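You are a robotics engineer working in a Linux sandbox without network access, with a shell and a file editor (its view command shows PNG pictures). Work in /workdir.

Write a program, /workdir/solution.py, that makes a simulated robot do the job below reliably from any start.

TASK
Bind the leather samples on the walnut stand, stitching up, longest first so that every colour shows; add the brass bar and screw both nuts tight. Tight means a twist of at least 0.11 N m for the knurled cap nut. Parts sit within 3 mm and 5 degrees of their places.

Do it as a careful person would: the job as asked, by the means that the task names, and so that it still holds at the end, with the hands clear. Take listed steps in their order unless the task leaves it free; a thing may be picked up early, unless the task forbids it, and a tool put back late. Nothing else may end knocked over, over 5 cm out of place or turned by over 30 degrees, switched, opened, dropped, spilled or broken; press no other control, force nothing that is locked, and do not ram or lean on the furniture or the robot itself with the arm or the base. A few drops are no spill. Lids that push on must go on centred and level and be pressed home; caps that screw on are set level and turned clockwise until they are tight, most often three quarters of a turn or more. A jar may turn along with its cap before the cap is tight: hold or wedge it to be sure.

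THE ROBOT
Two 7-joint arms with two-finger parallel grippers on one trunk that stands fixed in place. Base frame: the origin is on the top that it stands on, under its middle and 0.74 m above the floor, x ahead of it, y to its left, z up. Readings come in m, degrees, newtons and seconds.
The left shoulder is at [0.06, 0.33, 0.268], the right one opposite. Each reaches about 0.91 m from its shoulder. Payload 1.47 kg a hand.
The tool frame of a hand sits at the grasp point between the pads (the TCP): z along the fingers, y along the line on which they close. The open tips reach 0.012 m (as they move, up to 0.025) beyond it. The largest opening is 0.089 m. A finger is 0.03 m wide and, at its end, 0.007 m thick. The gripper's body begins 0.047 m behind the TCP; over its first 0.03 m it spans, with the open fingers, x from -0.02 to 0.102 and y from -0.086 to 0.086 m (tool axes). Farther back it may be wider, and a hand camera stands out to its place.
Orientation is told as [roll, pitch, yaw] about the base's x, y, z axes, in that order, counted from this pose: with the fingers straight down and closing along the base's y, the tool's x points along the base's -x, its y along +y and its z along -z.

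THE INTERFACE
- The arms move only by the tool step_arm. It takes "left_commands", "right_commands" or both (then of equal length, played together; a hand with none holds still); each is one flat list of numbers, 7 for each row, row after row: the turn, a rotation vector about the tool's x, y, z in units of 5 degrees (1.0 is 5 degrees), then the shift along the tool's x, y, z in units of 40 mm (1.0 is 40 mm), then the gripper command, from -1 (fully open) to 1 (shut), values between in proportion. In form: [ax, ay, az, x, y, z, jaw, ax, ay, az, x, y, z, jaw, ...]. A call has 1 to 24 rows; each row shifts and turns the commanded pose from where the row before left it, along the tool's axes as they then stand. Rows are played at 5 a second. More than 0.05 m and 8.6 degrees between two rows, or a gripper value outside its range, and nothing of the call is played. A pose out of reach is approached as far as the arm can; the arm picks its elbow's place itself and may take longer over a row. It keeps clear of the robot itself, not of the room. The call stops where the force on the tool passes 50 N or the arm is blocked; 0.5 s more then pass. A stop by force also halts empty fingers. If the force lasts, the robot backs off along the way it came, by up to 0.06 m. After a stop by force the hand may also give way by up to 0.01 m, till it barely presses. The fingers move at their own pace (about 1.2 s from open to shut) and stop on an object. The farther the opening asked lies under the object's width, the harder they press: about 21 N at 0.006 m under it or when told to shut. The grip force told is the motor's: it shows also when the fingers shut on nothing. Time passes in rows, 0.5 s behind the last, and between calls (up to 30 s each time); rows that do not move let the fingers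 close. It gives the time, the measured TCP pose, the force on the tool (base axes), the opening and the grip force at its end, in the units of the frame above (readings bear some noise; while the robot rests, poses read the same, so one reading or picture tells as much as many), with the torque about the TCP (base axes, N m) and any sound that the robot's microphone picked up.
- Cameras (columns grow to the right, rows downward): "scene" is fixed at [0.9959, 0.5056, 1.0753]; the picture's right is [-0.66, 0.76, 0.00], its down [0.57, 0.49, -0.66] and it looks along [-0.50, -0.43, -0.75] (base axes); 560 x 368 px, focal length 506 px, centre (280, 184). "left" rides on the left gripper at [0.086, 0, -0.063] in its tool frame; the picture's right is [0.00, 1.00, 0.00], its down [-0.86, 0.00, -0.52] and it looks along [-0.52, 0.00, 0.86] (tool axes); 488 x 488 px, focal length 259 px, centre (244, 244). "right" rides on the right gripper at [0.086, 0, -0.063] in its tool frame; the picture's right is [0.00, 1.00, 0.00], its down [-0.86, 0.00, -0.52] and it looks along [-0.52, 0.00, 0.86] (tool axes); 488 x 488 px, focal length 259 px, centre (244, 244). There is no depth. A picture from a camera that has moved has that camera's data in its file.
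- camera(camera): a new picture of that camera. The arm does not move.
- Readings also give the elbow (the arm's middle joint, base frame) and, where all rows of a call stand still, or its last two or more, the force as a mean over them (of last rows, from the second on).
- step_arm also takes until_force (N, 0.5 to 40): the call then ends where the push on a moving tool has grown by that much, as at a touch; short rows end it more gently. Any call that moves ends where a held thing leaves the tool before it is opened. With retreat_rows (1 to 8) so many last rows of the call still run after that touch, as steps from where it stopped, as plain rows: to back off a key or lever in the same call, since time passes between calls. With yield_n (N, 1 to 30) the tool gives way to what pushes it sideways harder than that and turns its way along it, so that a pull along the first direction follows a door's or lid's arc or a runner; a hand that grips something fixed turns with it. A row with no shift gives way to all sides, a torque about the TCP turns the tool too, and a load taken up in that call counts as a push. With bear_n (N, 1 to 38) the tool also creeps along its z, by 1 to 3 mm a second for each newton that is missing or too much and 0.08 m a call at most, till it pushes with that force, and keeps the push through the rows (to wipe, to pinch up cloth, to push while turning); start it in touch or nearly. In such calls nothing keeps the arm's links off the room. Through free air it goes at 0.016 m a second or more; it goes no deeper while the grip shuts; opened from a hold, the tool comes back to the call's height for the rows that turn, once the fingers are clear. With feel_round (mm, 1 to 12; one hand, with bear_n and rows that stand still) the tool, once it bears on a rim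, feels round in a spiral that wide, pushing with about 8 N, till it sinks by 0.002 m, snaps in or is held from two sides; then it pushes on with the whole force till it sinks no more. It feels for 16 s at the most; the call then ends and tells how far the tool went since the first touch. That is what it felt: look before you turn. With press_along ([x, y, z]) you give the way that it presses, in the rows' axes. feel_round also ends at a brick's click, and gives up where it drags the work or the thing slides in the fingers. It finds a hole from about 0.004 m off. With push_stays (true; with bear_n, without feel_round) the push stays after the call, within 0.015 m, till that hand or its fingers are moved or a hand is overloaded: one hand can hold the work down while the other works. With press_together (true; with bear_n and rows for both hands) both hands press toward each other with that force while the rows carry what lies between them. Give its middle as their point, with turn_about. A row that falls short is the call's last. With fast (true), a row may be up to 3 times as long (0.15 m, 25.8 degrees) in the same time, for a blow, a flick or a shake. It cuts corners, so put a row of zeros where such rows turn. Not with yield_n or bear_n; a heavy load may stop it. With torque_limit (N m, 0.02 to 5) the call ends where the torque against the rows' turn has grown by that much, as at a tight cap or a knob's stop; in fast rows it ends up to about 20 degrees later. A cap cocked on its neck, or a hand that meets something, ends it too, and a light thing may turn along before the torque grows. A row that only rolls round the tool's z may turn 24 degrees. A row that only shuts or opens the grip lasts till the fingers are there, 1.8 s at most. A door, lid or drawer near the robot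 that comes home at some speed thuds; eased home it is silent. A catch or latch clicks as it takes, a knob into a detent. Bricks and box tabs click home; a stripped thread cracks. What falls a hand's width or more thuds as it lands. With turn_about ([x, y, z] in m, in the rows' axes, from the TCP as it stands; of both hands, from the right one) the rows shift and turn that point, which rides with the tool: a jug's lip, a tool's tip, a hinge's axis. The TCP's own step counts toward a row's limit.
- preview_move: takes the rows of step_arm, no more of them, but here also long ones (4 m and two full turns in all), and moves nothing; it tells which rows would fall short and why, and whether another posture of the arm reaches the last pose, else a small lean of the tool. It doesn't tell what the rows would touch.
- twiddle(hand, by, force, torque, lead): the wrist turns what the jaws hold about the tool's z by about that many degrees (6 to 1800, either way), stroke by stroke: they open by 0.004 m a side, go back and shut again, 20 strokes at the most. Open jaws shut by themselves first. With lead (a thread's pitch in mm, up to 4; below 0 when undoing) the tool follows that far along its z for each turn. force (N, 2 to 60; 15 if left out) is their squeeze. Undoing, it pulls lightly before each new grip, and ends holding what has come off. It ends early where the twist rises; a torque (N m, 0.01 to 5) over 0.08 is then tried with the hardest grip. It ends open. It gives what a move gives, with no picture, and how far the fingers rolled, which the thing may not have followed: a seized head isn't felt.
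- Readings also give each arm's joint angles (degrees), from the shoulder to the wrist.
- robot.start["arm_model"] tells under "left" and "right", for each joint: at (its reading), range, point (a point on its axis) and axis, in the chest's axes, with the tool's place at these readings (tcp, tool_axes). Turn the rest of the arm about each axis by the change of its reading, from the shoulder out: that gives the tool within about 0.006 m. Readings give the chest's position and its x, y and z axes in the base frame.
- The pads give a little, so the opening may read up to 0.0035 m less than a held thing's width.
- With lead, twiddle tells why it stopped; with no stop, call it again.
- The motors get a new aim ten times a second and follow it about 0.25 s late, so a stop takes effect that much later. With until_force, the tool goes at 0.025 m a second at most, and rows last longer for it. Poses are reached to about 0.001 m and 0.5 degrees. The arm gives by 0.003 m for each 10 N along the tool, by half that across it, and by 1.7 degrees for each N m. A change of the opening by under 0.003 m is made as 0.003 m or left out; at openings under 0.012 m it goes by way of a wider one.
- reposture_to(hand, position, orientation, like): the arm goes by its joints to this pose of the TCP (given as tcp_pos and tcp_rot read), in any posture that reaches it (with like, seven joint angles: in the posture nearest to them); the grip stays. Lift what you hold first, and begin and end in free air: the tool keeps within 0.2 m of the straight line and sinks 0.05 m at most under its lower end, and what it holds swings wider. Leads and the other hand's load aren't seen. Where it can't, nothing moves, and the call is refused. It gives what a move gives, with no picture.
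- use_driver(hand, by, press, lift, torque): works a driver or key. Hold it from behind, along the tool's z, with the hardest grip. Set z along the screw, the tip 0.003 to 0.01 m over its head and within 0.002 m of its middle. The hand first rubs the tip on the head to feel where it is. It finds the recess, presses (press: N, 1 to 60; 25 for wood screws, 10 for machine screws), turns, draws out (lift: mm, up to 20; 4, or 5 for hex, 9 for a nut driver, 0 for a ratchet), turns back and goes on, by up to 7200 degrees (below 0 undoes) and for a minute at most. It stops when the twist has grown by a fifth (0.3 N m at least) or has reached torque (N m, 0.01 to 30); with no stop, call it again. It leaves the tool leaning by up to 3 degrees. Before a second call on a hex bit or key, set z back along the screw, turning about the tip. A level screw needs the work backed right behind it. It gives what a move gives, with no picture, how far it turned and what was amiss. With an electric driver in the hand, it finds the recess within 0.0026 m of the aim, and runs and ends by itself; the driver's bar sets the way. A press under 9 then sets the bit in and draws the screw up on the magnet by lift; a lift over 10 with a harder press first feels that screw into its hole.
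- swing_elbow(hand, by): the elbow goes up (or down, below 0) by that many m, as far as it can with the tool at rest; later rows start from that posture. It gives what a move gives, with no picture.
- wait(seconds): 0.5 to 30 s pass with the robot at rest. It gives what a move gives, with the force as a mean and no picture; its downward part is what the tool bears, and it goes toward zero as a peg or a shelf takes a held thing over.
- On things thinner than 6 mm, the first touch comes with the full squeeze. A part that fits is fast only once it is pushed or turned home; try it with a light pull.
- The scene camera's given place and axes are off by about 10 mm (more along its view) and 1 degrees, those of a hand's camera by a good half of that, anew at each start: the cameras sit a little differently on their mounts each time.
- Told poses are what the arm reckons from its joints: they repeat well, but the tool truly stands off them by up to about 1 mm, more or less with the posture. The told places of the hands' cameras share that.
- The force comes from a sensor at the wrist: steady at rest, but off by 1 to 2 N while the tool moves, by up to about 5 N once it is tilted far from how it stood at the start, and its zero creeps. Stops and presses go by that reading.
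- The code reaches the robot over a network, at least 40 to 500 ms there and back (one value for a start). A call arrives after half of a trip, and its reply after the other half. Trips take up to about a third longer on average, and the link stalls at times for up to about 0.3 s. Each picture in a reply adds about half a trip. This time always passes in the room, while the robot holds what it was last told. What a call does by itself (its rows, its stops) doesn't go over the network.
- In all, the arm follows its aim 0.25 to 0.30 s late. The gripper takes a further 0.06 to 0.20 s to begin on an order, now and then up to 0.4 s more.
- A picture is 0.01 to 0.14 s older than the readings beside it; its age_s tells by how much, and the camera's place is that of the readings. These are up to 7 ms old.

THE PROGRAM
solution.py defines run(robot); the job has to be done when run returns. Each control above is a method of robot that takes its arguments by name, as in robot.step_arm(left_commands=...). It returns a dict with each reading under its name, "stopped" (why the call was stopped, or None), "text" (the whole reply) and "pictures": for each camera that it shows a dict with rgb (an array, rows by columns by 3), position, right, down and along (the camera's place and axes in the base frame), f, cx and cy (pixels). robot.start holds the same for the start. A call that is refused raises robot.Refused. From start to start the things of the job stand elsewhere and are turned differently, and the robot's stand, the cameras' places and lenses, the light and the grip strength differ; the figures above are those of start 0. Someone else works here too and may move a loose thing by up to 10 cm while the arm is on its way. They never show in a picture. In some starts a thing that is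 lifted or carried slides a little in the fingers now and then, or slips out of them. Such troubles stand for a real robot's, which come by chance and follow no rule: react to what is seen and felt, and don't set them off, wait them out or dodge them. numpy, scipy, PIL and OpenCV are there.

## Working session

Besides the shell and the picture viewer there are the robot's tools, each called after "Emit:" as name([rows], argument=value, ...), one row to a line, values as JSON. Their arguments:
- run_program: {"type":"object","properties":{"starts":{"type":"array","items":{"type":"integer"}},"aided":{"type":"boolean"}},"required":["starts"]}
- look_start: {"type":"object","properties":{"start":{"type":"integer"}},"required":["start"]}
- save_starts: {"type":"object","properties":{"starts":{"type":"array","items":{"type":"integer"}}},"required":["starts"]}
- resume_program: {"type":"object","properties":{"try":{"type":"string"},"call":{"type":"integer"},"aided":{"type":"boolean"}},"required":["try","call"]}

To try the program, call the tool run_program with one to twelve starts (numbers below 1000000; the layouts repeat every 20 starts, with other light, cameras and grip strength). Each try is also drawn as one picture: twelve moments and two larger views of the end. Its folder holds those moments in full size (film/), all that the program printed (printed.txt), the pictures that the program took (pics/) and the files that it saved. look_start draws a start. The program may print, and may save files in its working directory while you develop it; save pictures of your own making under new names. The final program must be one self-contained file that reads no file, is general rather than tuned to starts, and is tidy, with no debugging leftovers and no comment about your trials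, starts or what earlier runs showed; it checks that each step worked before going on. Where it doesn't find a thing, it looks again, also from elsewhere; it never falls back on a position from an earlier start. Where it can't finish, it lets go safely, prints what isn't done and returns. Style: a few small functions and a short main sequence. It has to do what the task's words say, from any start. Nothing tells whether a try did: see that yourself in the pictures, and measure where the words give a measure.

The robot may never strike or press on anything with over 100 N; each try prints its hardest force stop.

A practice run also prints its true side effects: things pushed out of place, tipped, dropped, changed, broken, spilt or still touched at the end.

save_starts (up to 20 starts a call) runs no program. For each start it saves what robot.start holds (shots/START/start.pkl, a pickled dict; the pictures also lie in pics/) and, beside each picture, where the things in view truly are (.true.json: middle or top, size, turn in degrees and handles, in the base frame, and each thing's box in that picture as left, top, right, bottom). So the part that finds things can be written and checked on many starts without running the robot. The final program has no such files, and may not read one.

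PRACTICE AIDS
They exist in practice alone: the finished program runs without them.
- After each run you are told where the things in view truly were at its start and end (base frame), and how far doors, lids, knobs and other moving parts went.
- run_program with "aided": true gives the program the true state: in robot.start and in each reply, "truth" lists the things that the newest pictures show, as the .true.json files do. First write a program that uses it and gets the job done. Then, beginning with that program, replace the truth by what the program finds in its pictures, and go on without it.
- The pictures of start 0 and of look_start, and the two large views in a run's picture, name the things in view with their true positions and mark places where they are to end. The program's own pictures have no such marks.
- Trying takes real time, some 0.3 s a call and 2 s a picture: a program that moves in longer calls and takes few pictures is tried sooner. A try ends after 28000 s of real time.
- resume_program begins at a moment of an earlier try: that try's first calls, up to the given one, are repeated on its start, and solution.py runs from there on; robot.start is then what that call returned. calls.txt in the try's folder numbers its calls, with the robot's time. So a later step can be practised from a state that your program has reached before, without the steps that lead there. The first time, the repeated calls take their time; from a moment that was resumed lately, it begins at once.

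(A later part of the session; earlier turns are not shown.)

Emit:
run_program(starts=[138,149,147,140,141,134,145,148,139,143,142,131], aided=true)

```text
start 138: the program ran to its end; ended at 1535 s after 777 calls; force stops 0; side effects: none; picture: runs/053_start138/film.png
truly, at the start (base frame, m): walnut sample stand middle [0.244, 0.05, 0.044], turned 94.0 degrees; black leather sample middle [0.231, 0.25, 0.019], turned 89.0 degrees; red leather sample middle [0.245, -0.063, 0.019], turned 90.0 degrees; blue leather sample middle [0.24, -0.227, 0.019], turned 90.0 degrees; brown leather sample middle [0.212, 0.168, 0.019], turned 89.0 degrees; green leather sample middle [0.229, -0.145, 0.019], turned 90.0 degrees; orange leather sample middle [0.393, -0.145, 0.019], turned 90.0 degrees; grey leather sample middle [0.376, 0.165, 0.019], turned 89.0 degrees; yellow leather sample middle [0.402, -0.227, 0.019], turned 90.0 degrees; pink leather sample middle [0.407, -0.063, 0.019], turned 90.0 degrees; cream leather sample middle [0.391, 0.246, 0.019], turned 89.0 degrees; brass binding bar middle [0.263, 0.352, 0.012], turned -160.0 degrees; knurled cap nut middle [0.164, 0.316, 0.015], turned -135.0 degrees; knurled cap nut middle [0.1, 0.239, 0.007], turned -146.0 degrees; short divider middle [0.391, -0.328, 0.025], turned -180.0 degrees; red dauber middle [0.281, -0.33, 0.058], turned 90.0 degrees
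truly, at the end (base frame, m): walnut sample stand middle [0.243, 0.05, 0.044], turned 93.0 degrees; black leather sample middle [0.241, 0.05, 0.022], turned 93.0 degrees; red leather sample middle [0.235, 0.05, 0.026], turned 93.0 degrees; blue leather sample middle [0.23, 0.049, 0.031], turned 93.0 degrees; brown leather sample middle [0.224, 0.049, 0.036], turned 93.0 degrees; green leather sample middle [0.219, 0.049, 0.041], turned 94.0 degrees; orange leather sample middle [0.213, 0.048, 0.046], turned 93.0 degrees; grey leather sample middle [0.207, 0.048, 0.051], turned 94.0 degrees; yellow leather sample middle [0.202, 0.048, 0.056], turned 93.0 degrees; pink leather sample middle [0.196, 0.048, 0.061], turned 93.0 degrees; cream leather sample middle [0.191, 0.047, 0.066], turned 93.0 degrees; brass binding bar middle [0.179, 0.047, 0.073], turned -87.0 degrees; knurled cap nut middle [0.179, 0.029, 0.084], turned 48.0 degrees; knurled cap nut middle [0.178, 0.065, 0.084], turned -105.0 degrees; long divider middle [0.416, -0.62, 0.025], turned 90.0 degrees; letter n type middle [0.287, 0.577, 0.02], turned 90.0 degrees
The samples are bound and both nuts are tight.

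start 149: the program ran to its end; ended at 1640 s after 917 calls; force stops 0; side effects: none; picture: runs/053_start149/film.png
truly, at the start (base frame, m): walnut sample stand middle [0.312, 0.046, 0.044], turned 91.0 degrees; black leather sample middle [0.228, 0.245, 0.019], turned 90.0 degrees; red leather sample middle [0.177, -0.076, 0.019], turned 92.0 degrees; blue leather sample middle [0.178, -0.24, 0.019], turned 92.0 degrees; brown leather sample middle [0.211, 0.163, 0.019], turned 90.0 degrees; green leather sample middle [0.164, -0.158, 0.019], turned 92.0 degrees; orange leather sample middle [0.328, -0.152, 0.019], turned 92.0 degrees; grey leather sample middle [0.375, 0.163, 0.019], turned 90.0 degrees; yellow leather sample middle [0.34, -0.234, 0.019], turned 92.0 degrees; pink leather sample middle [0.339, -0.07, 0.019], turned 92.0 degrees; cream leather sample middle [0.388, 0.245, 0.019], turned 90.0 degrees; brass binding bar middle [0.174, 0.363, 0.011], turned 168.0 degrees; knurled cap nut middle [0.47, 0.244, 0.007], turned -68.0 degrees; knurled cap nut middle [0.48, 0.2, 0.007], turned -19.0 degrees; short divider middle [0.391, -0.328, 0.025], turned -180.0 degrees; short divider middle [0.391, -0.37, 0.025], turned -180.0 degrees
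truly, at the end (base frame, m): walnut sample stand middle [0.313, 0.049, 0.044], turned 90.0 degrees; black leather sample middle [0.31, 0.048, 0.022], turned 90.0 degrees; red leather sample middle [0.304, 0.048, 0.026], turned 90.0 degrees; blue leather sample middle [0.298, 0.049, 0.031], turned 90.0 degrees; brown leather sample middle [0.292, 0.048, 0.036], turned 90.0 degrees; green leather sample middle [0.288, 0.048, 0.041], turned 90.0 degrees; orange leather sample middle [0.281, 0.048, 0.046], turned 90.0 degrees; grey leather sample middle [0.276, 0.049, 0.051], turned 90.0 degrees; yellow leather sample middle [0.27, 0.048, 0.056], turned 90.0 degrees; pink leather sample middle [0.266, 0.048, 0.061], turned 90.0 degrees; cream leather sample middle [0.26, 0.048, 0.066], turned 89.0 degrees; brass binding bar middle [0.248, 0.049, 0.073], turned -91.0 degrees; knurled cap nut middle [0.248, 0.067, 0.084], turned -101.0 degrees; knurled cap nut middle [0.248, 0.031, 0.084], turned -34.0 degrees; long divider middle [0.416, -0.62, 0.025], turned 90.0 degrees; letter n type middle [0.287, 0.577, 0.02], turned 90.0 degrees
Trouble: sample 10 slipped out of the fingers.
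Trouble: the fingers did not close on the bar.
The samples are bound and both nuts are tight.

start 147: the program ran to its end; ended at 1451 s after 931 calls; force stops 0; side effects: none; picture: runs/053_start147/film.png
truly, at the start (base frame, m): walnut sample stand middle [0.232, 0.069, 0.044], turned 90.0 degrees; black leather sample middle [0.228, 0.245, 0.019], turned 90.0 degrees; red leather sample middle [0.182, -0.034, 0.019], turned 91.0 degrees; blue leather sample middle [0.18, -0.198, 0.019], turned 91.0 degrees; brown leather sample middle [0.212, 0.163, 0.019], turned 90.0 degrees; green leather sample middle [0.167, -0.117, 0.019], turned 91.0 degrees; orange leather sample middle [0.332, -0.113, 0.019], turned 91.0 degrees; grey leather sample middle [0.375, 0.163, 0.019], turned 90.0 degrees; yellow leather sample middle [0.343, -0.195, 0.019], turned 91.0 degrees; pink leather sample middle [0.343, -0.031, 0.019], turned 91.0 degrees; cream leather sample middle [0.388, 0.245, 0.019], turned 90.0 degrees; brass binding bar middle [0.072, 0.149, 0.004], turned -122.0 degrees; knurled cap nut middle [0.269, 0.296, 0.015], turned 75.0 degrees; knurled cap nut middle [0.183, 0.37, 0.011], turned 99.0 degrees; short divider middle [0.391, -0.328, 0.025], turned -180.0 degrees; short divider middle [0.391, -0.37, 0.025], turned -180.0 degrees
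truly, at the end (base frame, m): walnut sample stand middle [0.234, 0.068, 0.044], turned 90.0 degrees; black leather sample middle [0.231, 0.069, 0.022], turned 90.0 degrees; red leather sample middle [0.226, 0.069, 0.026], turned 90.0 degrees; blue leather sample middle [0.219, 0.069, 0.031], turned 90.0 degrees; brown leather sample middle [0.215, 0.069, 0.036], turned 90.0 degrees; green leather sample middle [0.209, 0.069, 0.041], turned 90.0 degrees; orange leather sample middle [0.204, 0.068, 0.046], turned 90.0 degrees; grey leather sample middle [0.198, 0.068, 0.051], turned 90.0 degrees; yellow leather sample middle [0.193, 0.069, 0.056], turned 90.0 degrees; pink leather sample middle [0.187, 0.068, 0.061], turned 90.0 degrees; cream leather sample middle [0.181, 0.069, 0.066], turned 90.0 degrees; brass binding bar middle [0.17, 0.069, 0.073], turned -90.0 degrees; knurled cap nut middle [0.169, 0.051, 0.084], turned 23.0 degrees; knurled cap nut middle [0.169, 0.087, 0.084], turned -180.0 degrees; long divider middle [0.416, -0.62, 0.025], turned 90.0 degrees; long divider stand middle [0.416, -0.62, 0.009], turned 90.0 degrees
Trouble: not all samples are to be seen.
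Trouble: not all samples are to be seen.
The samples are bound and both nuts are tight.

start 140: the program ran to its end; ended at 4946 s after 2341 calls; force stops 0; side effects: none; picture: runs/053_start140/film.png
truly, at the start (base frame, m): walnut sample stand middle [0.293, 0.058, 0.044], turned 94.0 degrees; black leather sample middle [0.254, 0.242, 0.019], turned 91.0 degrees; red leather sample middle [0.253, -0.066, 0.019], turned 86.0 degrees; blue leather sample middle [0.235, -0.229, 0.019], turned 86.0 degrees; brown leather sample middle [0.238, 0.16, 0.019], turned 91.0 degrees; green leather sample middle [0.23, -0.146, 0.019], turned 86.0 degrees; orange leather sample middle [0.394, -0.159, 0.019], turned 86.0 degrees; grey leather sample middle [0.401, 0.162, 0.019], turned 91.0 degrees; yellow leather sample middle [0.397, -0.241, 0.019], turned 86.0 degrees; pink leather sample middle [0.414, -0.078, 0.019], turned 86.0 degrees; cream leather sample middle [0.414, 0.244, 0.019], turned 91.0 degrees; brass binding bar middle [0.095, 0.075, 0.004], turned 69.0 degrees; knurled cap nut middle [0.445, 0.375, 0.009], turned 2.0 degrees; knurled cap nut middle [0.389, 0.367, 0.009], turned 173.0 degrees; short divider middle [0.391, -0.328, 0.025], turned -180.0 degrees; short divider middle [0.391, -0.37, 0.025], turned -180.0 degrees
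truly, at the end (base frame, m): walnut sample stand middle [0.291, 0.057, 0.044], turned 91.0 degrees; black leather sample middle [0.287, 0.058, 0.022], turned 91.0 degrees; red leather sample middle [0.282, 0.057, 0.026], turned 92.0 degrees; blue leather sample middle [0.277, 0.057, 0.031], turned 92.0 degrees; brown leather sample middle [0.271, 0.057, 0.036], turned 92.0 degrees; green leather sample middle [0.265, 0.057, 0.041], turned 91.0 degrees; orange leather sample middle [0.26, 0.058, 0.046], turned 93.0 degrees; grey leather sample middle [0.255, 0.057, 0.051], turned 92.0 degrees; yellow leather sample middle [0.249, 0.057, 0.056], turned 91.0 degrees; pink leather sample middle [0.244, 0.057, 0.061], turned 91.0 degrees; cream leather sample middle [0.239, 0.056, 0.066], turned 91.0 degrees; brass binding bar middle [0.226, 0.056, 0.073], turned 89.0 degrees; knurled cap nut middle [0.226, 0.038, 0.084], turned -39.0 degrees; knurled cap nut middle [0.225, 0.074, 0.084], turned 5.0 degrees; long divider middle [0.416, -0.62, 0.025], turned 90.0 degrees; letter a type middle [0.287, 0.523, 0.02], turned 90.0 degrees
Trouble: the first nut does not get tight.
Trouble: the first nut does not get tight.
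Trouble: the first nut does not get tight.
Trouble: the first nut does not get tight.
Trouble: the first nut does not get tight.
Trouble: the first nut does not get tight.
Trouble: the second nut does not get tight.
Trouble: dev limit.
Trouble: dev limit.
Trouble: dev limit.
Trouble: dev limit.
Trouble: dev limit.
Trouble: dev limit.
Trouble: dev limit.
Trouble: dev limit.
Trouble: dev limit.
Not done: the second nut

start 141: the program ran to its end; ended at 1737 s after 1111 calls; force stops 0; side effects: none; picture: runs/053_start141/film.png
truly, at the start (base frame, m): walnut sample stand middle [0.311, 0.062, 0.044], turned 91.0 degrees; black leather sample middle [0.228, 0.245, 0.019], turned 90.0 degrees; red leather sample middle [0.237, -0.068, 0.019], turned 93.0 degrees; blue leather sample middle [0.24, -0.233, 0.019], turned 93.0 degrees; brown leather sample middle [0.211, 0.163, 0.019], turned 90.0 degrees; green leather sample middle [0.225, -0.151, 0.019], turned 93.0 degrees; orange leather sample middle [0.389, -0.143, 0.019], turned 93.0 degrees; grey leather sample middle [0.375, 0.163, 0.019], turned 90.0 degrees; yellow leather sample middle [0.402, -0.224, 0.019], turned 93.0 degrees; pink leather sample middle [0.398, -0.06, 0.019], turned 93.0 degrees; cream leather sample middle [0.388, 0.245, 0.019], turned 90.0 degrees; brass binding bar middle [0.295, 0.328, 0.012], turned -155.0 degrees; knurled cap nut middle [0.115, 0.224, 0.007], turned 176.0 degrees; knurled cap nut middle [0.162, 0.309, 0.015], turned -49.0 degrees; short divider middle [0.391, -0.328, 0.025], turned -180.0 degrees; red dauber middle [0.281, -0.33, 0.058], turned 90.0 degrees
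truly, at the end (base frame, m): walnut sample stand middle [0.31, 0.064, 0.044], turned 90.0 degrees; black leather sample middle [0.307, 0.064, 0.022], turned 90.0 degrees; red leather sample middle [0.301, 0.064, 0.026], turned 90.0 degrees; blue leather sample middle [0.295, 0.064, 0.031], turned 90.0 degrees; brown leather sample middle [0.29, 0.064, 0.036], turned 90.0 degrees; green leather sample middle [0.285, 0.064, 0.041], turned 90.0 degrees; orange leather sample middle [0.28, 0.064, 0.046], turned 90.0 degrees; grey leather sample middle [0.274, 0.064, 0.051], turned 90.0 degrees; yellow leather sample middle [0.268, 0.064, 0.056], turned 90.0 degrees; pink leather sample middle [0.263, 0.064, 0.061], turned 90.0 degrees; cream leather sample middle [0.257, 0.063, 0.066], turned 89.0 degrees; brass binding bar middle [0.244, 0.064, 0.073], turned -90.0 degrees; knurled cap nut middle [0.245, 0.082, 0.084], turned -81.0 degrees; knurled cap nut middle [0.245, 0.046, 0.084], turned 162.0 degrees; long divider middle [0.416, -0.62, 0.025], turned 90.0 degrees; letter n type middle [0.287, 0.577, 0.02], turned 90.0 degrees
Trouble: sample 10 slipped out of the fingers.
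Trouble: the bar is not to be seen.
Trouble: the bar slipped out of the fingers.
Trouble: the second nut slipped out of the fingers.
The samples are bound and both nuts are tight.

start 134: the program ran to its end; ended at 2183 s after 1099 calls; force stops 0; side effects: none; picture: runs/053_start134/film.png
truly, at the start (base frame, m): walnut sample stand middle [0.36, 0.049, 0.044], turned -91.0 degrees; black leather sample middle [0.228, 0.245, 0.019], turned 90.0 degrees; red leather sample middle [0.248, -0.074, 0.019], turned 88.0 degrees; blue leather sample middle [0.236, -0.238, 0.019], turned 88.0 degrees; brown leather sample middle [0.211, 0.163, 0.019], turned 90.0 degrees; green leather sample middle [0.228, -0.155, 0.019], turned 88.0 degrees; orange leather sample middle [0.392, -0.161, 0.019], turned 88.0 degrees; grey leather sample middle [0.375, 0.163, 0.019], turned 90.0 degrees; yellow leather sample middle [0.399, -0.244, 0.019], turned 88.0 degrees; pink leather sample middle [0.409, -0.08, 0.019], turned 88.0 degrees; cream leather sample middle [0.388, 0.245, 0.019], turned 90.0 degrees; brass binding bar middle [0.22, 0.38, 0.008], turned 33.0 degrees; knurled cap nut middle [0.47, 0.245, 0.007], turned -143.0 degrees; short divider middle [0.391, -0.328, 0.025], turned -180.0 degrees; short divider stand middle [0.391, -0.37, 0.009], turned 90.0 degrees; sample board middle [0.296, 0.245, 0.008], turned 90.0 degrees
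truly, at the end (base frame, m): walnut sample stand middle [0.358, 0.049, 0.044], turned -91.0 degrees; black leather sample middle [0.362, 0.048, 0.022], turned -91.0 degrees; red leather sample middle [0.366, 0.048, 0.026], turned -91.0 degrees; blue leather sample middle [0.373, 0.049, 0.031], turned -91.0 degrees; brown leather sample middle [0.379, 0.048, 0.036], turned -91.0 degrees; green leather sample middle [0.383, 0.049, 0.041], turned -92.0 degrees; orange leather sample middle [0.389, 0.048, 0.046], turned -91.0 degrees; grey leather sample middle [0.395, 0.047, 0.051], turned -90.0 degrees; yellow leather sample middle [0.4, 0.048, 0.056], turned -91.0 degrees; pink leather sample middle [0.405, 0.048, 0.061], turned -91.0 degrees; cream leather sample middle [0.41, 0.048, 0.066], turned -91.0 degrees; brass binding bar middle [0.423, 0.048, 0.073], turned 88.0 degrees; knurled cap nut middle [0.424, 0.066, 0.084], turned 13.0 degrees; knurled cap nut middle [0.423, 0.03, 0.084], turned 37.0 degrees; long divider middle [0.416, -0.62, 0.025], turned 90.0 degrees; letter n type middle [0.287, 0.577, 0.02], turned 90.0 degrees
Trouble: the first nut slipped out of the fingers.
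Trouble: the second nut slipped out of the fingers.
Trouble: there is no way for the left arm.
Trouble: there is no way for the left arm.
Trouble: there is no way for the left arm.
Trouble: there is no way for the left arm.
Trouble: the second nut slipped out of the fingers.
The samples are bound and both nuts are tight.

start 145: the program ran to its end; ended at 1387 s after 874 calls; force stops 0; side effects: none; picture: runs/053_start145/film.png
truly, at the start (base frame, m): walnut sample stand middle [0.282, 0.062, 0.044], turned 87.0 degrees; black leather sample middle [0.241, 0.247, 0.019], turned 91.0 degrees; red leather sample middle [0.23, -0.079, 0.019], turned 89.0 degrees; blue leather sample middle [0.222, -0.243, 0.019], turned 89.0 degrees; brown leather sample middle [0.226, 0.164, 0.019], turned 91.0 degrees; green leather sample middle [0.212, -0.161, 0.019], turned 89.0 degrees; orange leather sample middle [0.376, -0.164, 0.019], turned 89.0 degrees; grey leather sample middle [0.39, 0.167, 0.019], turned 91.0 degrees; yellow leather sample middle [0.384, -0.246, 0.019], turned 89.0 degrees; pink leather sample middle [0.391, -0.082, 0.019], turned 89.0 degrees; cream leather sample middle [0.402, 0.249, 0.019], turned 91.0 degrees; brass binding bar middle [0.093, 0.125, 0.004], turned -95.0 degrees; knurled cap nut middle [0.26, 0.351, 0.015], turned -84.0 degrees; knurled cap nut middle [0.177, 0.31, 0.015], turned -13.0 degrees; short divider middle [0.391, -0.328, 0.025], turned -180.0 degrees; short divider middle [0.391, -0.37, 0.025], turned -180.0 degrees
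truly, at the end (base frame, m): walnut sample stand middle [0.28, 0.062, 0.044], turned 87.0 degrees; black leather sample middle [0.277, 0.062, 0.022], turned 87.0 degrees; red leather sample middle [0.271, 0.063, 0.026], turned 87.0 degrees; blue leather sample middle [0.266, 0.063, 0.031], turned 87.0 degrees; brown leather sample middle [0.261, 0.063, 0.036], turned 88.0 degrees; green leather sample middle [0.255, 0.063, 0.041], turned 88.0 degrees; orange leather sample middle [0.249, 0.064, 0.046], turned 88.0 degrees; grey leather sample middle [0.244, 0.063, 0.051], turned 87.0 degrees; yellow leather sample middle [0.238, 0.064, 0.056], turned 87.0 degrees; pink leather sample middle [0.233, 0.065, 0.061], turned 88.0 degrees; cream leather sample middle [0.228, 0.065, 0.066], turned 87.0 degrees; brass binding bar middle [0.215, 0.066, 0.073], turned -93.0 degrees; knurled cap nut middle [0.214, 0.047, 0.084], turned 126.0 degrees; knurled cap nut middle [0.216, 0.083, 0.084], turned -5.0 degrees; long divider middle [0.416, -0.62, 0.025], turned 90.0 degrees; long divider stand middle [0.416, -0.62, 0.009], turned 90.0 degrees
Trouble: sample 5 slipped out of the fingers.
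Trouble: the second nut slipped out of the fingers.
The samples are bound and both nuts are tight.

start 148: the program ran to its end; ended at 1512 s after 830 calls; force stops 0; side effects: none; picture: runs/053_start148/film.png
truly, at the start (base frame, m): walnut sample stand middle [0.288, 0.046, 0.044], turned 87.0 degrees; black leather sample middle [0.243, 0.243, 0.019], turned 86.0 degrees; red leather sample middle [0.226, -0.094, 0.019], turned 89.0 degrees; blue leather sample middle [0.219, -0.258, 0.019], turned 89.0 degrees; brown leather sample middle [0.221, 0.162, 0.019], turned 86.0 degrees; green leather sample middle [0.209, -0.176, 0.019], turned 89.0 degrees; orange leather sample middle [0.373, -0.177, 0.019], turned 89.0 degrees; grey leather sample middle [0.384, 0.152, 0.019], turned 86.0 degrees; yellow leather sample middle [0.381, -0.259, 0.019], turned 89.0 degrees; pink leather sample middle [0.388, -0.095, 0.019], turned 89.0 degrees; cream leather sample middle [0.403, 0.233, 0.019], turned 86.0 degrees; brass binding bar middle [0.09, 0.164, 0.004], turned 49.0 degrees; knurled cap nut middle [0.177, 0.392, 0.007], turned 111.0 degrees; knurled cap nut middle [0.443, 0.34, 0.015], turned -131.0 degrees; sample board middle [0.311, 0.239, 0.008], turned 86.0 degrees; short divider middle [0.391, -0.328, 0.025], turned -180.0 degrees
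truly, at the end (base frame, m): walnut sample stand middle [0.287, 0.046, 0.044], turned 87.0 degrees; black leather sample middle [0.285, 0.046, 0.022], turned 88.0 degrees; red leather sample middle [0.278, 0.046, 0.026], turned 88.0 degrees; blue leather sample middle [0.272, 0.047, 0.031], turned 88.0 degrees; brown leather sample middle [0.268, 0.047, 0.036], turned 88.0 degrees; green leather sample middle [0.262, 0.047, 0.041], turned 87.0 degrees; orange leather sample middle [0.256, 0.047, 0.046], turned 87.0 degrees; grey leather sample middle [0.251, 0.048, 0.051], turned 87.0 degrees; yellow leather sample middle [0.245, 0.047, 0.056], turned 87.0 degrees; pink leather sample middle [0.24, 0.048, 0.061], turned 87.0 degrees; cream leather sample middle [0.235, 0.048, 0.066], turned 87.0 degrees; brass binding bar middle [0.222, 0.049, 0.073], turned 87.0 degrees; knurled cap nut middle [0.223, 0.066, 0.084], turned -147.0 degrees; knurled cap nut middle [0.221, 0.03, 0.084], turned -160.0 degrees; long divider middle [0.416, -0.62, 0.025], turned 90.0 degrees; letter n type middle [0.287, 0.577, 0.02], turned 90.0 degrees
The samples are bound and both nuts are tight.

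start 139: the program ran to its end; ended at 1503 s after 815 calls; force stops 0; side effects: none; picture: runs/053_start139/film.png
truly, at the start (base frame, m): walnut sample stand middle [0.305, 0.055, 0.044], turned 86.0 degrees; black leather sample middle [0.228, 0.245, 0.019], turned 90.0 degrees; red leather sample middle [0.219, -0.072, 0.019], turned 95.0 degrees; blue leather sample middle [0.229, -0.236, 0.019], turned 95.0 degrees; brown leather sample middle [0.211, 0.163, 0.019], turned 90.0 degrees; green leather sample middle [0.21, -0.155, 0.019], turned 95.0 degrees; orange leather sample middle [0.374, -0.14, 0.019], turned 95.0 degrees; grey leather sample middle [0.375, 0.163, 0.019], turned 90.0 degrees; yellow leather sample middle [0.39, -0.221, 0.019], turned 95.0 degrees; pink leather sample middle [0.38, -0.058, 0.019], turned 95.0 degrees; cream leather sample middle [0.388, 0.245, 0.019], turned 90.0 degrees; brass binding bar middle [0.456, 0.331, 0.011], turned -179.0 degrees; knurled cap nut middle [0.054, 0.087, 0.007], turned -67.0 degrees; knurled cap nut middle [0.461, 0.253, 0.011], turned -104.0 degrees; short divider middle [0.391, -0.328, 0.025], turned -180.0 degrees; short divider middle [0.391, -0.37, 0.025], turned -180.0 degrees
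truly, at the end (base frame, m): walnut sample stand middle [0.304, 0.055, 0.044], turned 86.0 degrees; black leather sample middle [0.301, 0.055, 0.022], turned 87.0 degrees; red leather sample middle [0.295, 0.056, 0.026], turned 86.0 degrees; blue leather sample middle [0.29, 0.056, 0.031], turned 86.0 degrees; brown leather sample middle [0.285, 0.056, 0.036], turned 86.0 degrees; green leather sample middle [0.28, 0.056, 0.041], turned 86.0 degrees; orange leather sample middle [0.273, 0.057, 0.046], turned 86.0 degrees; grey leather sample middle [0.269, 0.057, 0.051], turned 86.0 degrees; yellow leather sample middle [0.263, 0.058, 0.056], turned 86.0 degrees; pink leather sample middle [0.258, 0.058, 0.061], turned 86.0 degrees; cream leather sample middle [0.252, 0.058, 0.066], turned 86.0 degrees; brass binding bar middle [0.239, 0.06, 0.073], turned 86.0 degrees; knurled cap nut middle [0.241, 0.077, 0.084], turned -99.0 degrees; knurled cap nut middle [0.238, 0.041, 0.084], turned 111.0 degrees; long divider middle [0.416, -0.62, 0.025], turned 90.0 degrees; long divider stand middle [0.416, -0.62, 0.009], turned 90.0 degrees
The samples are bound and both nuts are tight.

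start 143: the program ran to its end; ended at 4939 s after 2403 calls; force stops 0; side effects: none; picture: runs/053_start143/film.png
truly, at the start (base frame, m): walnut sample stand middle [0.244, 0.055, 0.044], turned 88.0 degrees; black leather sample middle [0.228, 0.245, 0.019], turned 90.0 degrees; red leather sample middle [0.214, -0.062, 0.019], turned 84.0 degrees; blue leather sample middle [0.193, -0.225, 0.019], turned 84.0 degrees; brown leather sample middle [0.211, 0.163, 0.019], turned 90.0 degrees; green leather sample middle [0.19, -0.142, 0.019], turned 84.0 degrees; orange leather sample middle [0.353, -0.158, 0.019], turned 84.0 degrees; grey leather sample middle [0.375, 0.163, 0.019], turned 90.0 degrees; yellow leather sample middle [0.354, -0.24, 0.019], turned 84.0 degrees; pink leather sample middle [0.375, -0.077, 0.019], turned 84.0 degrees; cream leather sample middle [0.388, 0.245, 0.019], turned 90.0 degrees; brass binding bar middle [0.315, 0.321, 0.012], turned 127.0 degrees; knurled cap nut middle [0.461, 0.348, 0.007], turned -21.0 degrees; knurled cap nut middle [0.095, 0.175, 0.007], turned 69.0 degrees; short divider middle [0.391, -0.328, 0.025], turned -180.0 degrees; short divider middle [0.391, -0.37, 0.025], turned -180.0 degrees
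truly, at the end (base frame, m): walnut sample stand middle [0.24, 0.055, 0.044], turned 85.0 degrees; black leather sample middle [0.238, 0.055, 0.022], turned 85.0 degrees; red leather sample middle [0.233, 0.056, 0.026], turned 85.0 degrees; blue leather sample middle [0.226, 0.056, 0.031], turned 86.0 degrees; brown leather sample middle [0.221, 0.056, 0.036], turned 86.0 degrees; green leather sample middle [0.215, 0.057, 0.041], turned 85.0 degrees; orange leather sample middle [0.21, 0.057, 0.046], turned 85.0 degrees; grey leather sample middle [0.204, 0.058, 0.051], turned 85.0 degrees; yellow leather sample middle [0.199, 0.058, 0.056], turned 84.0 degrees; pink leather sample middle [0.194, 0.059, 0.061], turned 84.0 degrees; cream leather sample middle [0.188, 0.059, 0.066], turned 84.0 degrees; brass binding bar middle [0.176, 0.061, 0.073], turned 83.0 degrees; knurled cap nut middle [0.174, 0.042, 0.084], turned 124.0 degrees; knurled cap nut middle [0.095, 0.175, 0.007], turned 69.0 degrees; long divider middle [0.416, -0.62, 0.025], turned 90.0 degrees; letter n type middle [0.287, 0.577, 0.02], turned 90.0 degrees
Trouble: the bar is not to be seen.
Trouble: the first nut does not get tight.
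Trouble: the first nut does not get tight.
Trouble: the first nut does not get tight.
Trouble: the first nut does not get tight.
Trouble: the first nut does not get tight.
Trouble: the first nut does not get tight.
Trouble: the first nut does not get tight.
Not done: the second nut

start 142: the program ran to its end; ended at 1668 s after 1007 calls; force stops 0; side effects: none; picture: runs/053_start142/film.png
truly, at the start (base frame, m): walnut sample stand middle [0.27, 0.052, 0.044], turned 97.0 degrees; black leather sample middle [0.23, 0.246, 0.019], turned 90.0 degrees; red leather sample middle [0.22, -0.06, 0.019], turned 90.0 degrees; blue leather sample middle [0.215, -0.224, 0.019], turned 90.0 degrees; brown leather sample middle [0.214, 0.164, 0.019], turned 90.0 degrees; green leather sample middle [0.204, -0.142, 0.019], turned 90.0 degrees; orange leather sample middle [0.368, -0.142, 0.019], turned 90.0 degrees; grey leather sample middle [0.377, 0.164, 0.019], turned 90.0 degrees; yellow leather sample middle [0.377, -0.224, 0.019], turned 90.0 degrees; pink leather sample middle [0.382, -0.06, 0.019], turned 90.0 degrees; cream leather sample middle [0.391, 0.246, 0.019], turned 90.0 degrees; brass binding bar middle [0.212, 0.352, 0.012], turned -141.0 degrees; knurled cap nut middle [0.488, 0.169, 0.007], turned 18.0 degrees; knurled cap nut middle [0.415, 0.066, 0.007], turned 80.0 degrees; short divider middle [0.391, -0.328, 0.025], turned -180.0 degrees; short divider middle [0.391, -0.37, 0.025], turned -180.0 degrees
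truly, at the end (base frame, m): walnut sample stand middle [0.269, 0.052, 0.044], turned 97.0 degrees; black leather sample middle [0.266, 0.052, 0.022], turned 97.0 degrees; red leather sample middle [0.26, 0.051, 0.026], turned 97.0 degrees; blue leather sample middle [0.255, 0.05, 0.031], turned 97.0 degrees; brown leather sample middle [0.249, 0.05, 0.036], turned 97.0 degrees; green leather sample middle [0.244, 0.049, 0.041], turned 97.0 degrees; orange leather sample middle [0.238, 0.048, 0.046], turned 97.0 degrees; grey leather sample middle [0.233, 0.048, 0.051], turned 97.0 degrees; yellow leather sample middle [0.228, 0.048, 0.056], turned 97.0 degrees; pink leather sample middle [0.222, 0.047, 0.061], turned 97.0 degrees; cream leather sample middle [0.217, 0.046, 0.066], turned 96.0 degrees; brass binding bar middle [0.204, 0.045, 0.073], turned -84.0 degrees; knurled cap nut middle [0.206, 0.027, 0.084], turned 27.0 degrees; knurled cap nut middle [0.202, 0.062, 0.084], turned -37.0 degrees; long divider middle [0.416, -0.62, 0.025], turned 90.0 degrees; long divider stand middle [0.416, -0.62, 0.009], turned 90.0 degrees
Trouble: the bar slipped out of the fingers.
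Trouble: the bar slipped out of the fingers.
The samples are bound and both nuts are tight.

start 131: the program ran to its end; ended at 1304 s after 826 calls; force stops 0; side effects: none; picture: runs/053_start131/film.png
truly, at the start (base frame, m): walnut sample stand middle [0.231, 0.046, 0.044], turned 87.0 degrees; black leather sample middle [0.228, 0.245, 0.019], turned 90.0 degrees; red leather sample middle [0.229, -0.074, 0.019], turned 94.0 degrees; blue leather sample middle [0.236, -0.238, 0.019], turned 94.0 degrees; brown leather sample middle [0.211, 0.163, 0.019], turned 90.0 degrees; green leather sample middle [0.219, -0.157, 0.019], turned 94.0 degrees; orange leather sample middle [0.383, -0.145, 0.019], turned 94.0 degrees; grey leather sample middle [0.375, 0.163, 0.019], turned 90.0 degrees; yellow leather sample middle [0.398, -0.226, 0.019], turned 94.0 degrees; pink leather sample middle [0.39, -0.062, 0.019], turned 94.0 degrees; cream leather sample middle [0.388, 0.245, 0.019], turned 90.0 degrees; brass binding bar middle [0.177, 0.347, 0.012], turned -178.0 degrees; knurled cap nut middle [0.019, 0.188, 0.007], turned 101.0 degrees; knurled cap nut middle [0.419, 0.324, 0.015], turned 160.0 degrees; short divider middle [0.391, -0.328, 0.025], turned -180.0 degrees; short divider middle [0.391, -0.37, 0.025], turned -180.0 degrees
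truly, at the end (base frame, m): walnut sample stand middle [0.229, 0.046, 0.044], turned 87.0 degrees; black leather sample middle [0.226, 0.046, 0.022], turned 86.0 degrees; red leather sample middle [0.22, 0.046, 0.026], turned 87.0 degrees; blue leather sample middle [0.215, 0.047, 0.031], turned 87.0 degrees; brown leather sample middle [0.209, 0.047, 0.036], turned 87.0 degrees; green leather sample middle [0.204, 0.047, 0.041], turned 86.0 degrees; orange leather sample middle [0.198, 0.047, 0.046], turned 86.0 degrees; grey leather sample middle [0.193, 0.049, 0.051], turned 87.0 degrees; yellow leather sample middle [0.187, 0.048, 0.056], turned 87.0 degrees; pink leather sample middle [0.182, 0.049, 0.061], turned 87.0 degrees; cream leather sample middle [0.177, 0.049, 0.066], turned 87.0 degrees; brass binding bar middle [0.164, 0.05, 0.073], turned -93.0 degrees; knurled cap nut middle [-0.018, 0.252, 0.007], turned 100.0 degrees; knurled cap nut middle [0.163, 0.032, 0.084], turned 100.0 degrees; crack filler jar middle [-0.119, 0.2, 0.03], turned 116.0 degrees; colour fixer bottle middle [-0.139, -0.03, 0.09], turned 93.0 degrees
Trouble: the second nut is not where it was.
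Trouble: something is in the way of the fingers at the second nut.
Trouble: there is no way for the left arm.
Trouble: there is no way for the left arm.
Trouble: there is no way for the left arm.
Trouble: there is no way for the left arm.
Trouble: there is no way for the left arm.
Trouble: there is no way for the left arm.
Trouble: there is no way for the left arm.
Trouble: something is in the way of the fingers at the second nut.
Not done: the second nut
```

```bash
cd /workdir; grep -n "stroke\|tighten\|Trouble" runs/053_start143/trace.txt | sed -n 1,8p | cut -c1-200; n=$(grep -n "tighten \." runs/053_start143/trace.txt | head -1 | cut -d: -f1); sed -n "$((n-6)),$((n+75))p" runs/053_start143/trace.txt | cut -c1-260
```

```text
267:[ 679.5 #430 cpu   92] >>> Trouble: the bar is not to be seen.
358:[ 939.2 #594 cpu  110] tighten . the first nut
359:[ 942.1 #596 cpu  110]   stroke -> False the first nut
360:[ 951.2 #600 cpu  110]   stroke -> False the first nut
361:[ 960.8 #604 cpu  110]   stroke -> False the first nut
362:[ 969.9 #608 cpu  110]   stroke -> False the first nut
363:[ 978.9 #612 cpu  111]   stroke -> False the first nut
364:[ 988.0 #616 cpu  111]   stroke -> False the first nut
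[ 927.6 #585 cpu  110]   track -> ([178.4 58.3 0.0 | -0.0 0.0 -2.5], 0.752)
[ 927.6 #585 cpu  110]   hover -> [177.6 40.3 103.6 | 179.9 -0.0 177.8]
[ 933.1 #589 cpu  110]     stopped left stopped in row 6 (left hand): the force on the tool changed by as much [177.6 43.6 115.0 | 180.0 -0.3 177.9] goal [177.7 43.8 103.7 | 179.9 -0.0 177.8] twist 0.0
[ 933.1 #589 cpu  110]   touch_post -> 0.115
[ 939.2 #594 cpu  110]     stopped left stopped in row 6 (left hand): the force on the tool changed by as much [177.6 40.1 110.8 | -179.9 0.2 177.5] goal [177.6 40.3 100.0 | 179.9 -0.0 177.8] twist 0.02
[ 939.2 #594 cpu  110]   touch_post -> 0.111
[ 939.2 #594 cpu  110] tighten . the first nut
[ 942.1 #596 cpu  110]   stroke -> False the first nut
[ 951.2 #600 cpu  110]   stroke -> False the first nut
[ 960.8 #604 cpu  110]   stroke -> False the first nut
[ 969.9 #608 cpu  110]   stroke -> False the first nut
[ 978.9 #612 cpu  111]   stroke -> False the first nut
[ 988.0 #616 cpu  111]   stroke -> False the first nut
[ 997.0 #620 cpu  111]   stroke -> False the first nut
[1005.9 #624 cpu  111]   stroke -> False the first nut
[1015.0 #628 cpu  111]   stroke -> False the first nut
[1024.0 #632 cpu  111]   stroke -> False the first nut
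[1033.9 #636 cpu  111]   stroke -> False the first nut
[1043.1 #640 cpu  111]   stroke -> False the first nut
[1052.2 #644 cpu  111]   stroke -> False the first nut
[1061.2 #648 cpu  111]   stroke -> False the first nut
[1070.5 #652 cpu  111]   stroke -> False the first nut
[1079.7 #656 cpu  111]   stroke -> False the first nut
[1089.8 #660 cpu  111]   stroke -> False the first nut
[1100.4 #664 cpu  111]   stroke -> False the first nut
[1110.3 #668 cpu  111]   stroke -> False the first nut
[1119.3 #672 cpu  111]   stroke -> False the first nut
[1128.3 #676 cpu  111]   stroke -> False the first nut
[1137.9 #680 cpu  111]   stroke -> False the first nut
[1147.8 #684 cpu  111]   stroke -> False the first nut
[1155.1 #688 cpu  111]     stopped left stopped in row 4 (left hand): the torque grew by the amount asked; the [177.5 40.5 105.9 | 179.7 0.2 -143.6] goal [177.6 40.1 106.0 | -180.0 -0.0 137.1] twist -0.01
[1155.1 #688 cpu  111]   stroke -> True the first nut
[1163.3 #692 cpu  111]   stroke -> False the first nut
[1171.1 #696 cpu  111]     stopped left stopped in row 4 (left hand): the torque grew by the amount asked; the [177.1 40.6 105.8 | 180.0 -0.1 -144.3] goal [177.6 40.1 106.0 | -180.0 -0.0 137.1] twist -0.01
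[1171.1 #696 cpu  111]   stroke -> True the first nut
[1179.6 #700 cpu  111]   stroke -> False the first nut
[1189.0 #704 cpu  111]     stopped left stopped in row 9 (left hand): the torque grew by the amount asked; the [177.3 40.7 106.1 | 179.8 0.0 177.6] goal [177.6 40.1 106.0 | -180.0 -0.0 137.1] twist -0.01
[1189.0 #704 cpu  111]   stroke -> True the first nut
[1198.4 #708 cpu  111]   stroke -> False the first nut
[1209.3 #712 cpu  111]     stopped left stopped in row 12 (left hand): the torque grew by the amount asked; th [177.9 40.2 105.9 | 179.9 -0.1 141.5] goal [177.6 40.1 106.0 | -180.0 -0.0 137.1] twist -0.01
[1209.3 #712 cpu  111]   stroke -> True the first nut
[1219.9 #716 cpu  111]   stroke -> False the first nut
[1229.8 #720 cpu  111]   stroke -> False the first nut
[1240.2 #724 cpu  111]   stroke -> False the first nut
[1247.8 #728 cpu  111]     stopped left stopped in row 4 (left hand): the torque grew by the amount asked; the [177.3 40.5 106.1 | 179.9 -0.1 -145.4] goal [177.6 40.1 106.0 | -180.0 -0.0 137.1] twist -0.01
[1247.8 #728 cpu  111]   stroke -> True the first nut
[1256.3 #732 cpu  111]   stroke -> False the first nut
[1266.0 #736 cpu  111]     stopped left stopped in row 9 (left hand): the torque grew by the amount asked; the [177.3 40.6 106.1 | 180.0 0.2 175.4] goal [177.6 40.1 106.0 | -180.0 -0.0 137.1] twist -0.02
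[1266.0 #736 cpu  111]   stroke -> True the first nut
[1275.8 #740 cpu  111]   stroke -> False the first nut
[1283.8 #744 cpu  111]     stopped left stopped in row 4 (left hand): the torque grew by the amount asked; the [177.8 40.8 106.3 | 180.0 0.0 -147.5] goal [177.6 40.1 106.0 | -180.0 -0.0 137.1] twist 0.01
[1283.8 #744 cpu  111]   stroke -> True the first nut
[1292.7 #748 cpu  111]   stroke -> False the first nut
[1300.4 #752 cpu  111]     stopped left stopped in row 4 (left hand): the torque grew by the amount asked; the [177.2 40.5 105.6 | 179.9 -0.2 -145.7] goal [177.6 40.1 106.0 | -180.0 -0.0 137.1] twist -0.03
[1300.4 #752 cpu  111]   stroke -> True the first nut
[1308.5 #756 cpu  111]   stroke -> False the first nut
[1319.2 #760 cpu  111]   stroke -> False the first nut
[1328.8 #764 cpu  112]     stopped left stopped in row 10 (left hand): the torque grew by the amount asked; th [177.3 40.5 105.7 | 179.7 -0.1 173.9] goal [177.6 40.1 106.0 | -180.0 -0.0 137.1] twist -0.03
[1328.8 #764 cpu  112]   stroke -> True the first nut
[1337.8 #768 cpu  112]   stroke -> False the first nut
[1348.1 #772 cpu  112]   stroke -> False the first nut
[1352.7 #774 cpu  112] >>> Trouble: the first nut does not get tight.
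[1352.7 #774 cpu  112] let_go .
[1356.3 #777 cpu  112] park .
[1371.5 #782 cpu  112] survey .
[1383.4 #788 cpu  112]     picture 73 left [351.0 39.9 191.4 | -179.9 -25.2 -170.0]
[1388.0 #792 cpu  112]     picture 74 left [321.9 140.8 190.3 | -179.9 -49.9 -170.2]
[1392.6 #796 cpu  112]     picture 75 left [352.0 201.1 189.5 | 180.0 -25.0 -170.1]
[1398.4 #800 cpu  112]     picture 76 left [422.2 340.4 189.7 | 180.0 -25.0 -170.1]
[1403.7 #804 cpu  112]     picture 77 left [472.0 200.5 190.2 | 180.0 -25.0 -170.1]
[1409.7 #808 cpu  112]     picture 78 left [461.8 -79.2 189.8 | 179.9 -25.0 -170.1]
[1414.7 #812 cpu  112]     picture 79 left [332.4 -138.5 190.3 | 180.0 -25.0 -170.1]
[1418.9 #816 cpu  112]     picture 80 left [271.7 -129.6 189.3 | 179.8 -28.2 -170.0]
[1418.9 #816 cpu  113]   refit -> ([178.5 58.6 0.4 | -0.0 0.0 -2.7], 0.769)
[1418.9 #816 cpu  113]   track -> ([178.5 58.6 0.4 | -0.0 0.0 -2.7], 0.769)
[1418.9 #816 cpu  113]   refit -> ([295.7 245.1 -1.4 | -0.0 -0.0 -0.1], 0.834)
[1418.9 #816 cpu  113]   track -> ([295.7 245.1 -1.4 | -0.0 -0.0 -0.1], 0.834)
[1418.9 #816 cpu  113]   refit -> ([278.5 -151.1 -0.4 | 0.0 -0.0 -5.7], 0.695)
[1418.9 #816 cpu  113]   track -> ([278.5 -151.1 -0.4 | 0.0 -0.0 -5.7], 0.695)
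[1418.9 #816 cpu  113]     spot box [235.3 60.6 65.0 | 0.0 -0.0 89.4][26.81  6.39  9.  ]
[1418.9 #816 cpu  113]     spot box [181.5 58.1 83.0 | 0.0 -0.0 85.1][26.17 14.7   9.  ]
[1418.9 #816 cpu  113]     spot box [94.4 175.5 6.0 | 0.0 -0.0 177.2][10.8   7.05  9.  ]
```

```bash
cd /workdir; grep -n "FIRM\|TIGHT\|STROKE" src/*.py | cut -c1-200; cat dev/load.py | head -40; cat dev/log.py
```

```text
src/a_geom.py:26:NUT_RADIUS, NUT_HEIGHT, STROKE, TIGHT, FIRM = 0.0085, 0.014, 100, 0.125, 0.15
src/i_job.py:370:    arm.move(goal, torque_limit=FIRM)
src/i_job.py:372:    return arm.has_hold() and ("torque" in (arm.stopped or "") or abs(arm.twist - idle) > TIGHT)
src/i_job.py:380:        firm = firm + 1 if stroke(arm, nut, middle @ turn(z=STROKE / 2)) else 0
src/i_job.py:387:        middle = middle @ shift(z=min(THREAD_PITCH * STROKE / 360, (middle - seat)[2, 3]))
src/i_job.py:388:        arm.move(middle @ turn(z=-STROKE / 2))
import pickle, sys, glob
sys.path.insert(0,'/workdir')
def source(*extra):
    return ''.join(open(f).read() for f in sorted(glob.glob('/workdir/src/*.py'))+list(extra))
def readlog(run): return pickle.load(open(f'/workdir/runs/{run}/log.pkl','rb'))
import numpy as np
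class FakeRobot:
    def __init__(s,start): s.start=start
def replay(run, G):
    """arms, list of (tag, view, truth)"""
    log=readlog(run); robot=FakeRobot(log[0][2]); arms={s:G['Arm'](robot,s) for s in ('left','right')}; out=[]
    for i,(n,kw,rep) in enumerate(log):
        if n=='note':
            if kw['tag']=='mount': out[-1][1].arm.mount=rep[0]
            continue
        if 'left_tcp_pos' in rep and n!='preview_move':
            for a in arms.values(): a.read(rep)
        if n=='camera' and kw['camera']!='scene':
            side=kw['camera']; v=G['View'](rep['pictures'][side],arms[side]); v.index=i
            tag=log[i+1][1]['tag'] if i+1<len(log) and log[i+1][0]=='note' else None
            v.rgb=rep['pictures'][side]['rgb']
            out.append((tag,v,rep.get('truth')))
    return arms,out
def montage(ims,n,path='/workdir/m.png'):
    import cv2
    ims=[np.dstack([i]*3) if i.ndim==2 else i for i in ims]
    while len(ims)%n: ims.append(ims[0]*0)
    cv2.imwrite(path,np.vstack([np.hstack(ims[k:k+n]) for k in range(0,len(ims),n)]).astype(np.uint8)[...,::-1])
RUNS=['016_start0','016_start8','016_start9','016_start14','017_start20','017_start28','017_start34','017_start39']
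import pickle, time
class Logger:
    def __init__(s,robot): s._r=robot; s.start=robot.start; s.Refused=robot.Refused; s.log=[('start',{},robot.start)]
    def __getattr__(s,name):
        def call(**kw):
            rep=getattr(s._r,name)(**kw); s.log.append((name,kw,rep)); 
            if 'truth' in rep and rep['truth']: s.truth=rep['truth']
            return rep
        return call
    def note(s,tag,*data): s.log.append(('note',{'tag':tag},data))
    def save(s): pickle.dump(s.log,open('log.pkl','wb'))
def mm(v): return np.round(np.array(v)*1e3,2)
def show(T):
    R=T[:3,:3]; e=np.degrees([np.arctan2(R[2,1],R[2,2]),-np.arcsin(np.clip(R[2,0],-1,1)),np.arctan2(R[1,0],R[0,0])])
    return "[%.1f %.1f %.1f | %.1f %.1f %.1f]"%(*T[:3,3]*1e3,*e)
def true_things(rep):
    T={}
    for t in rep['truth']: T.setdefault(t['name'],[]).append(t)
    return T
```

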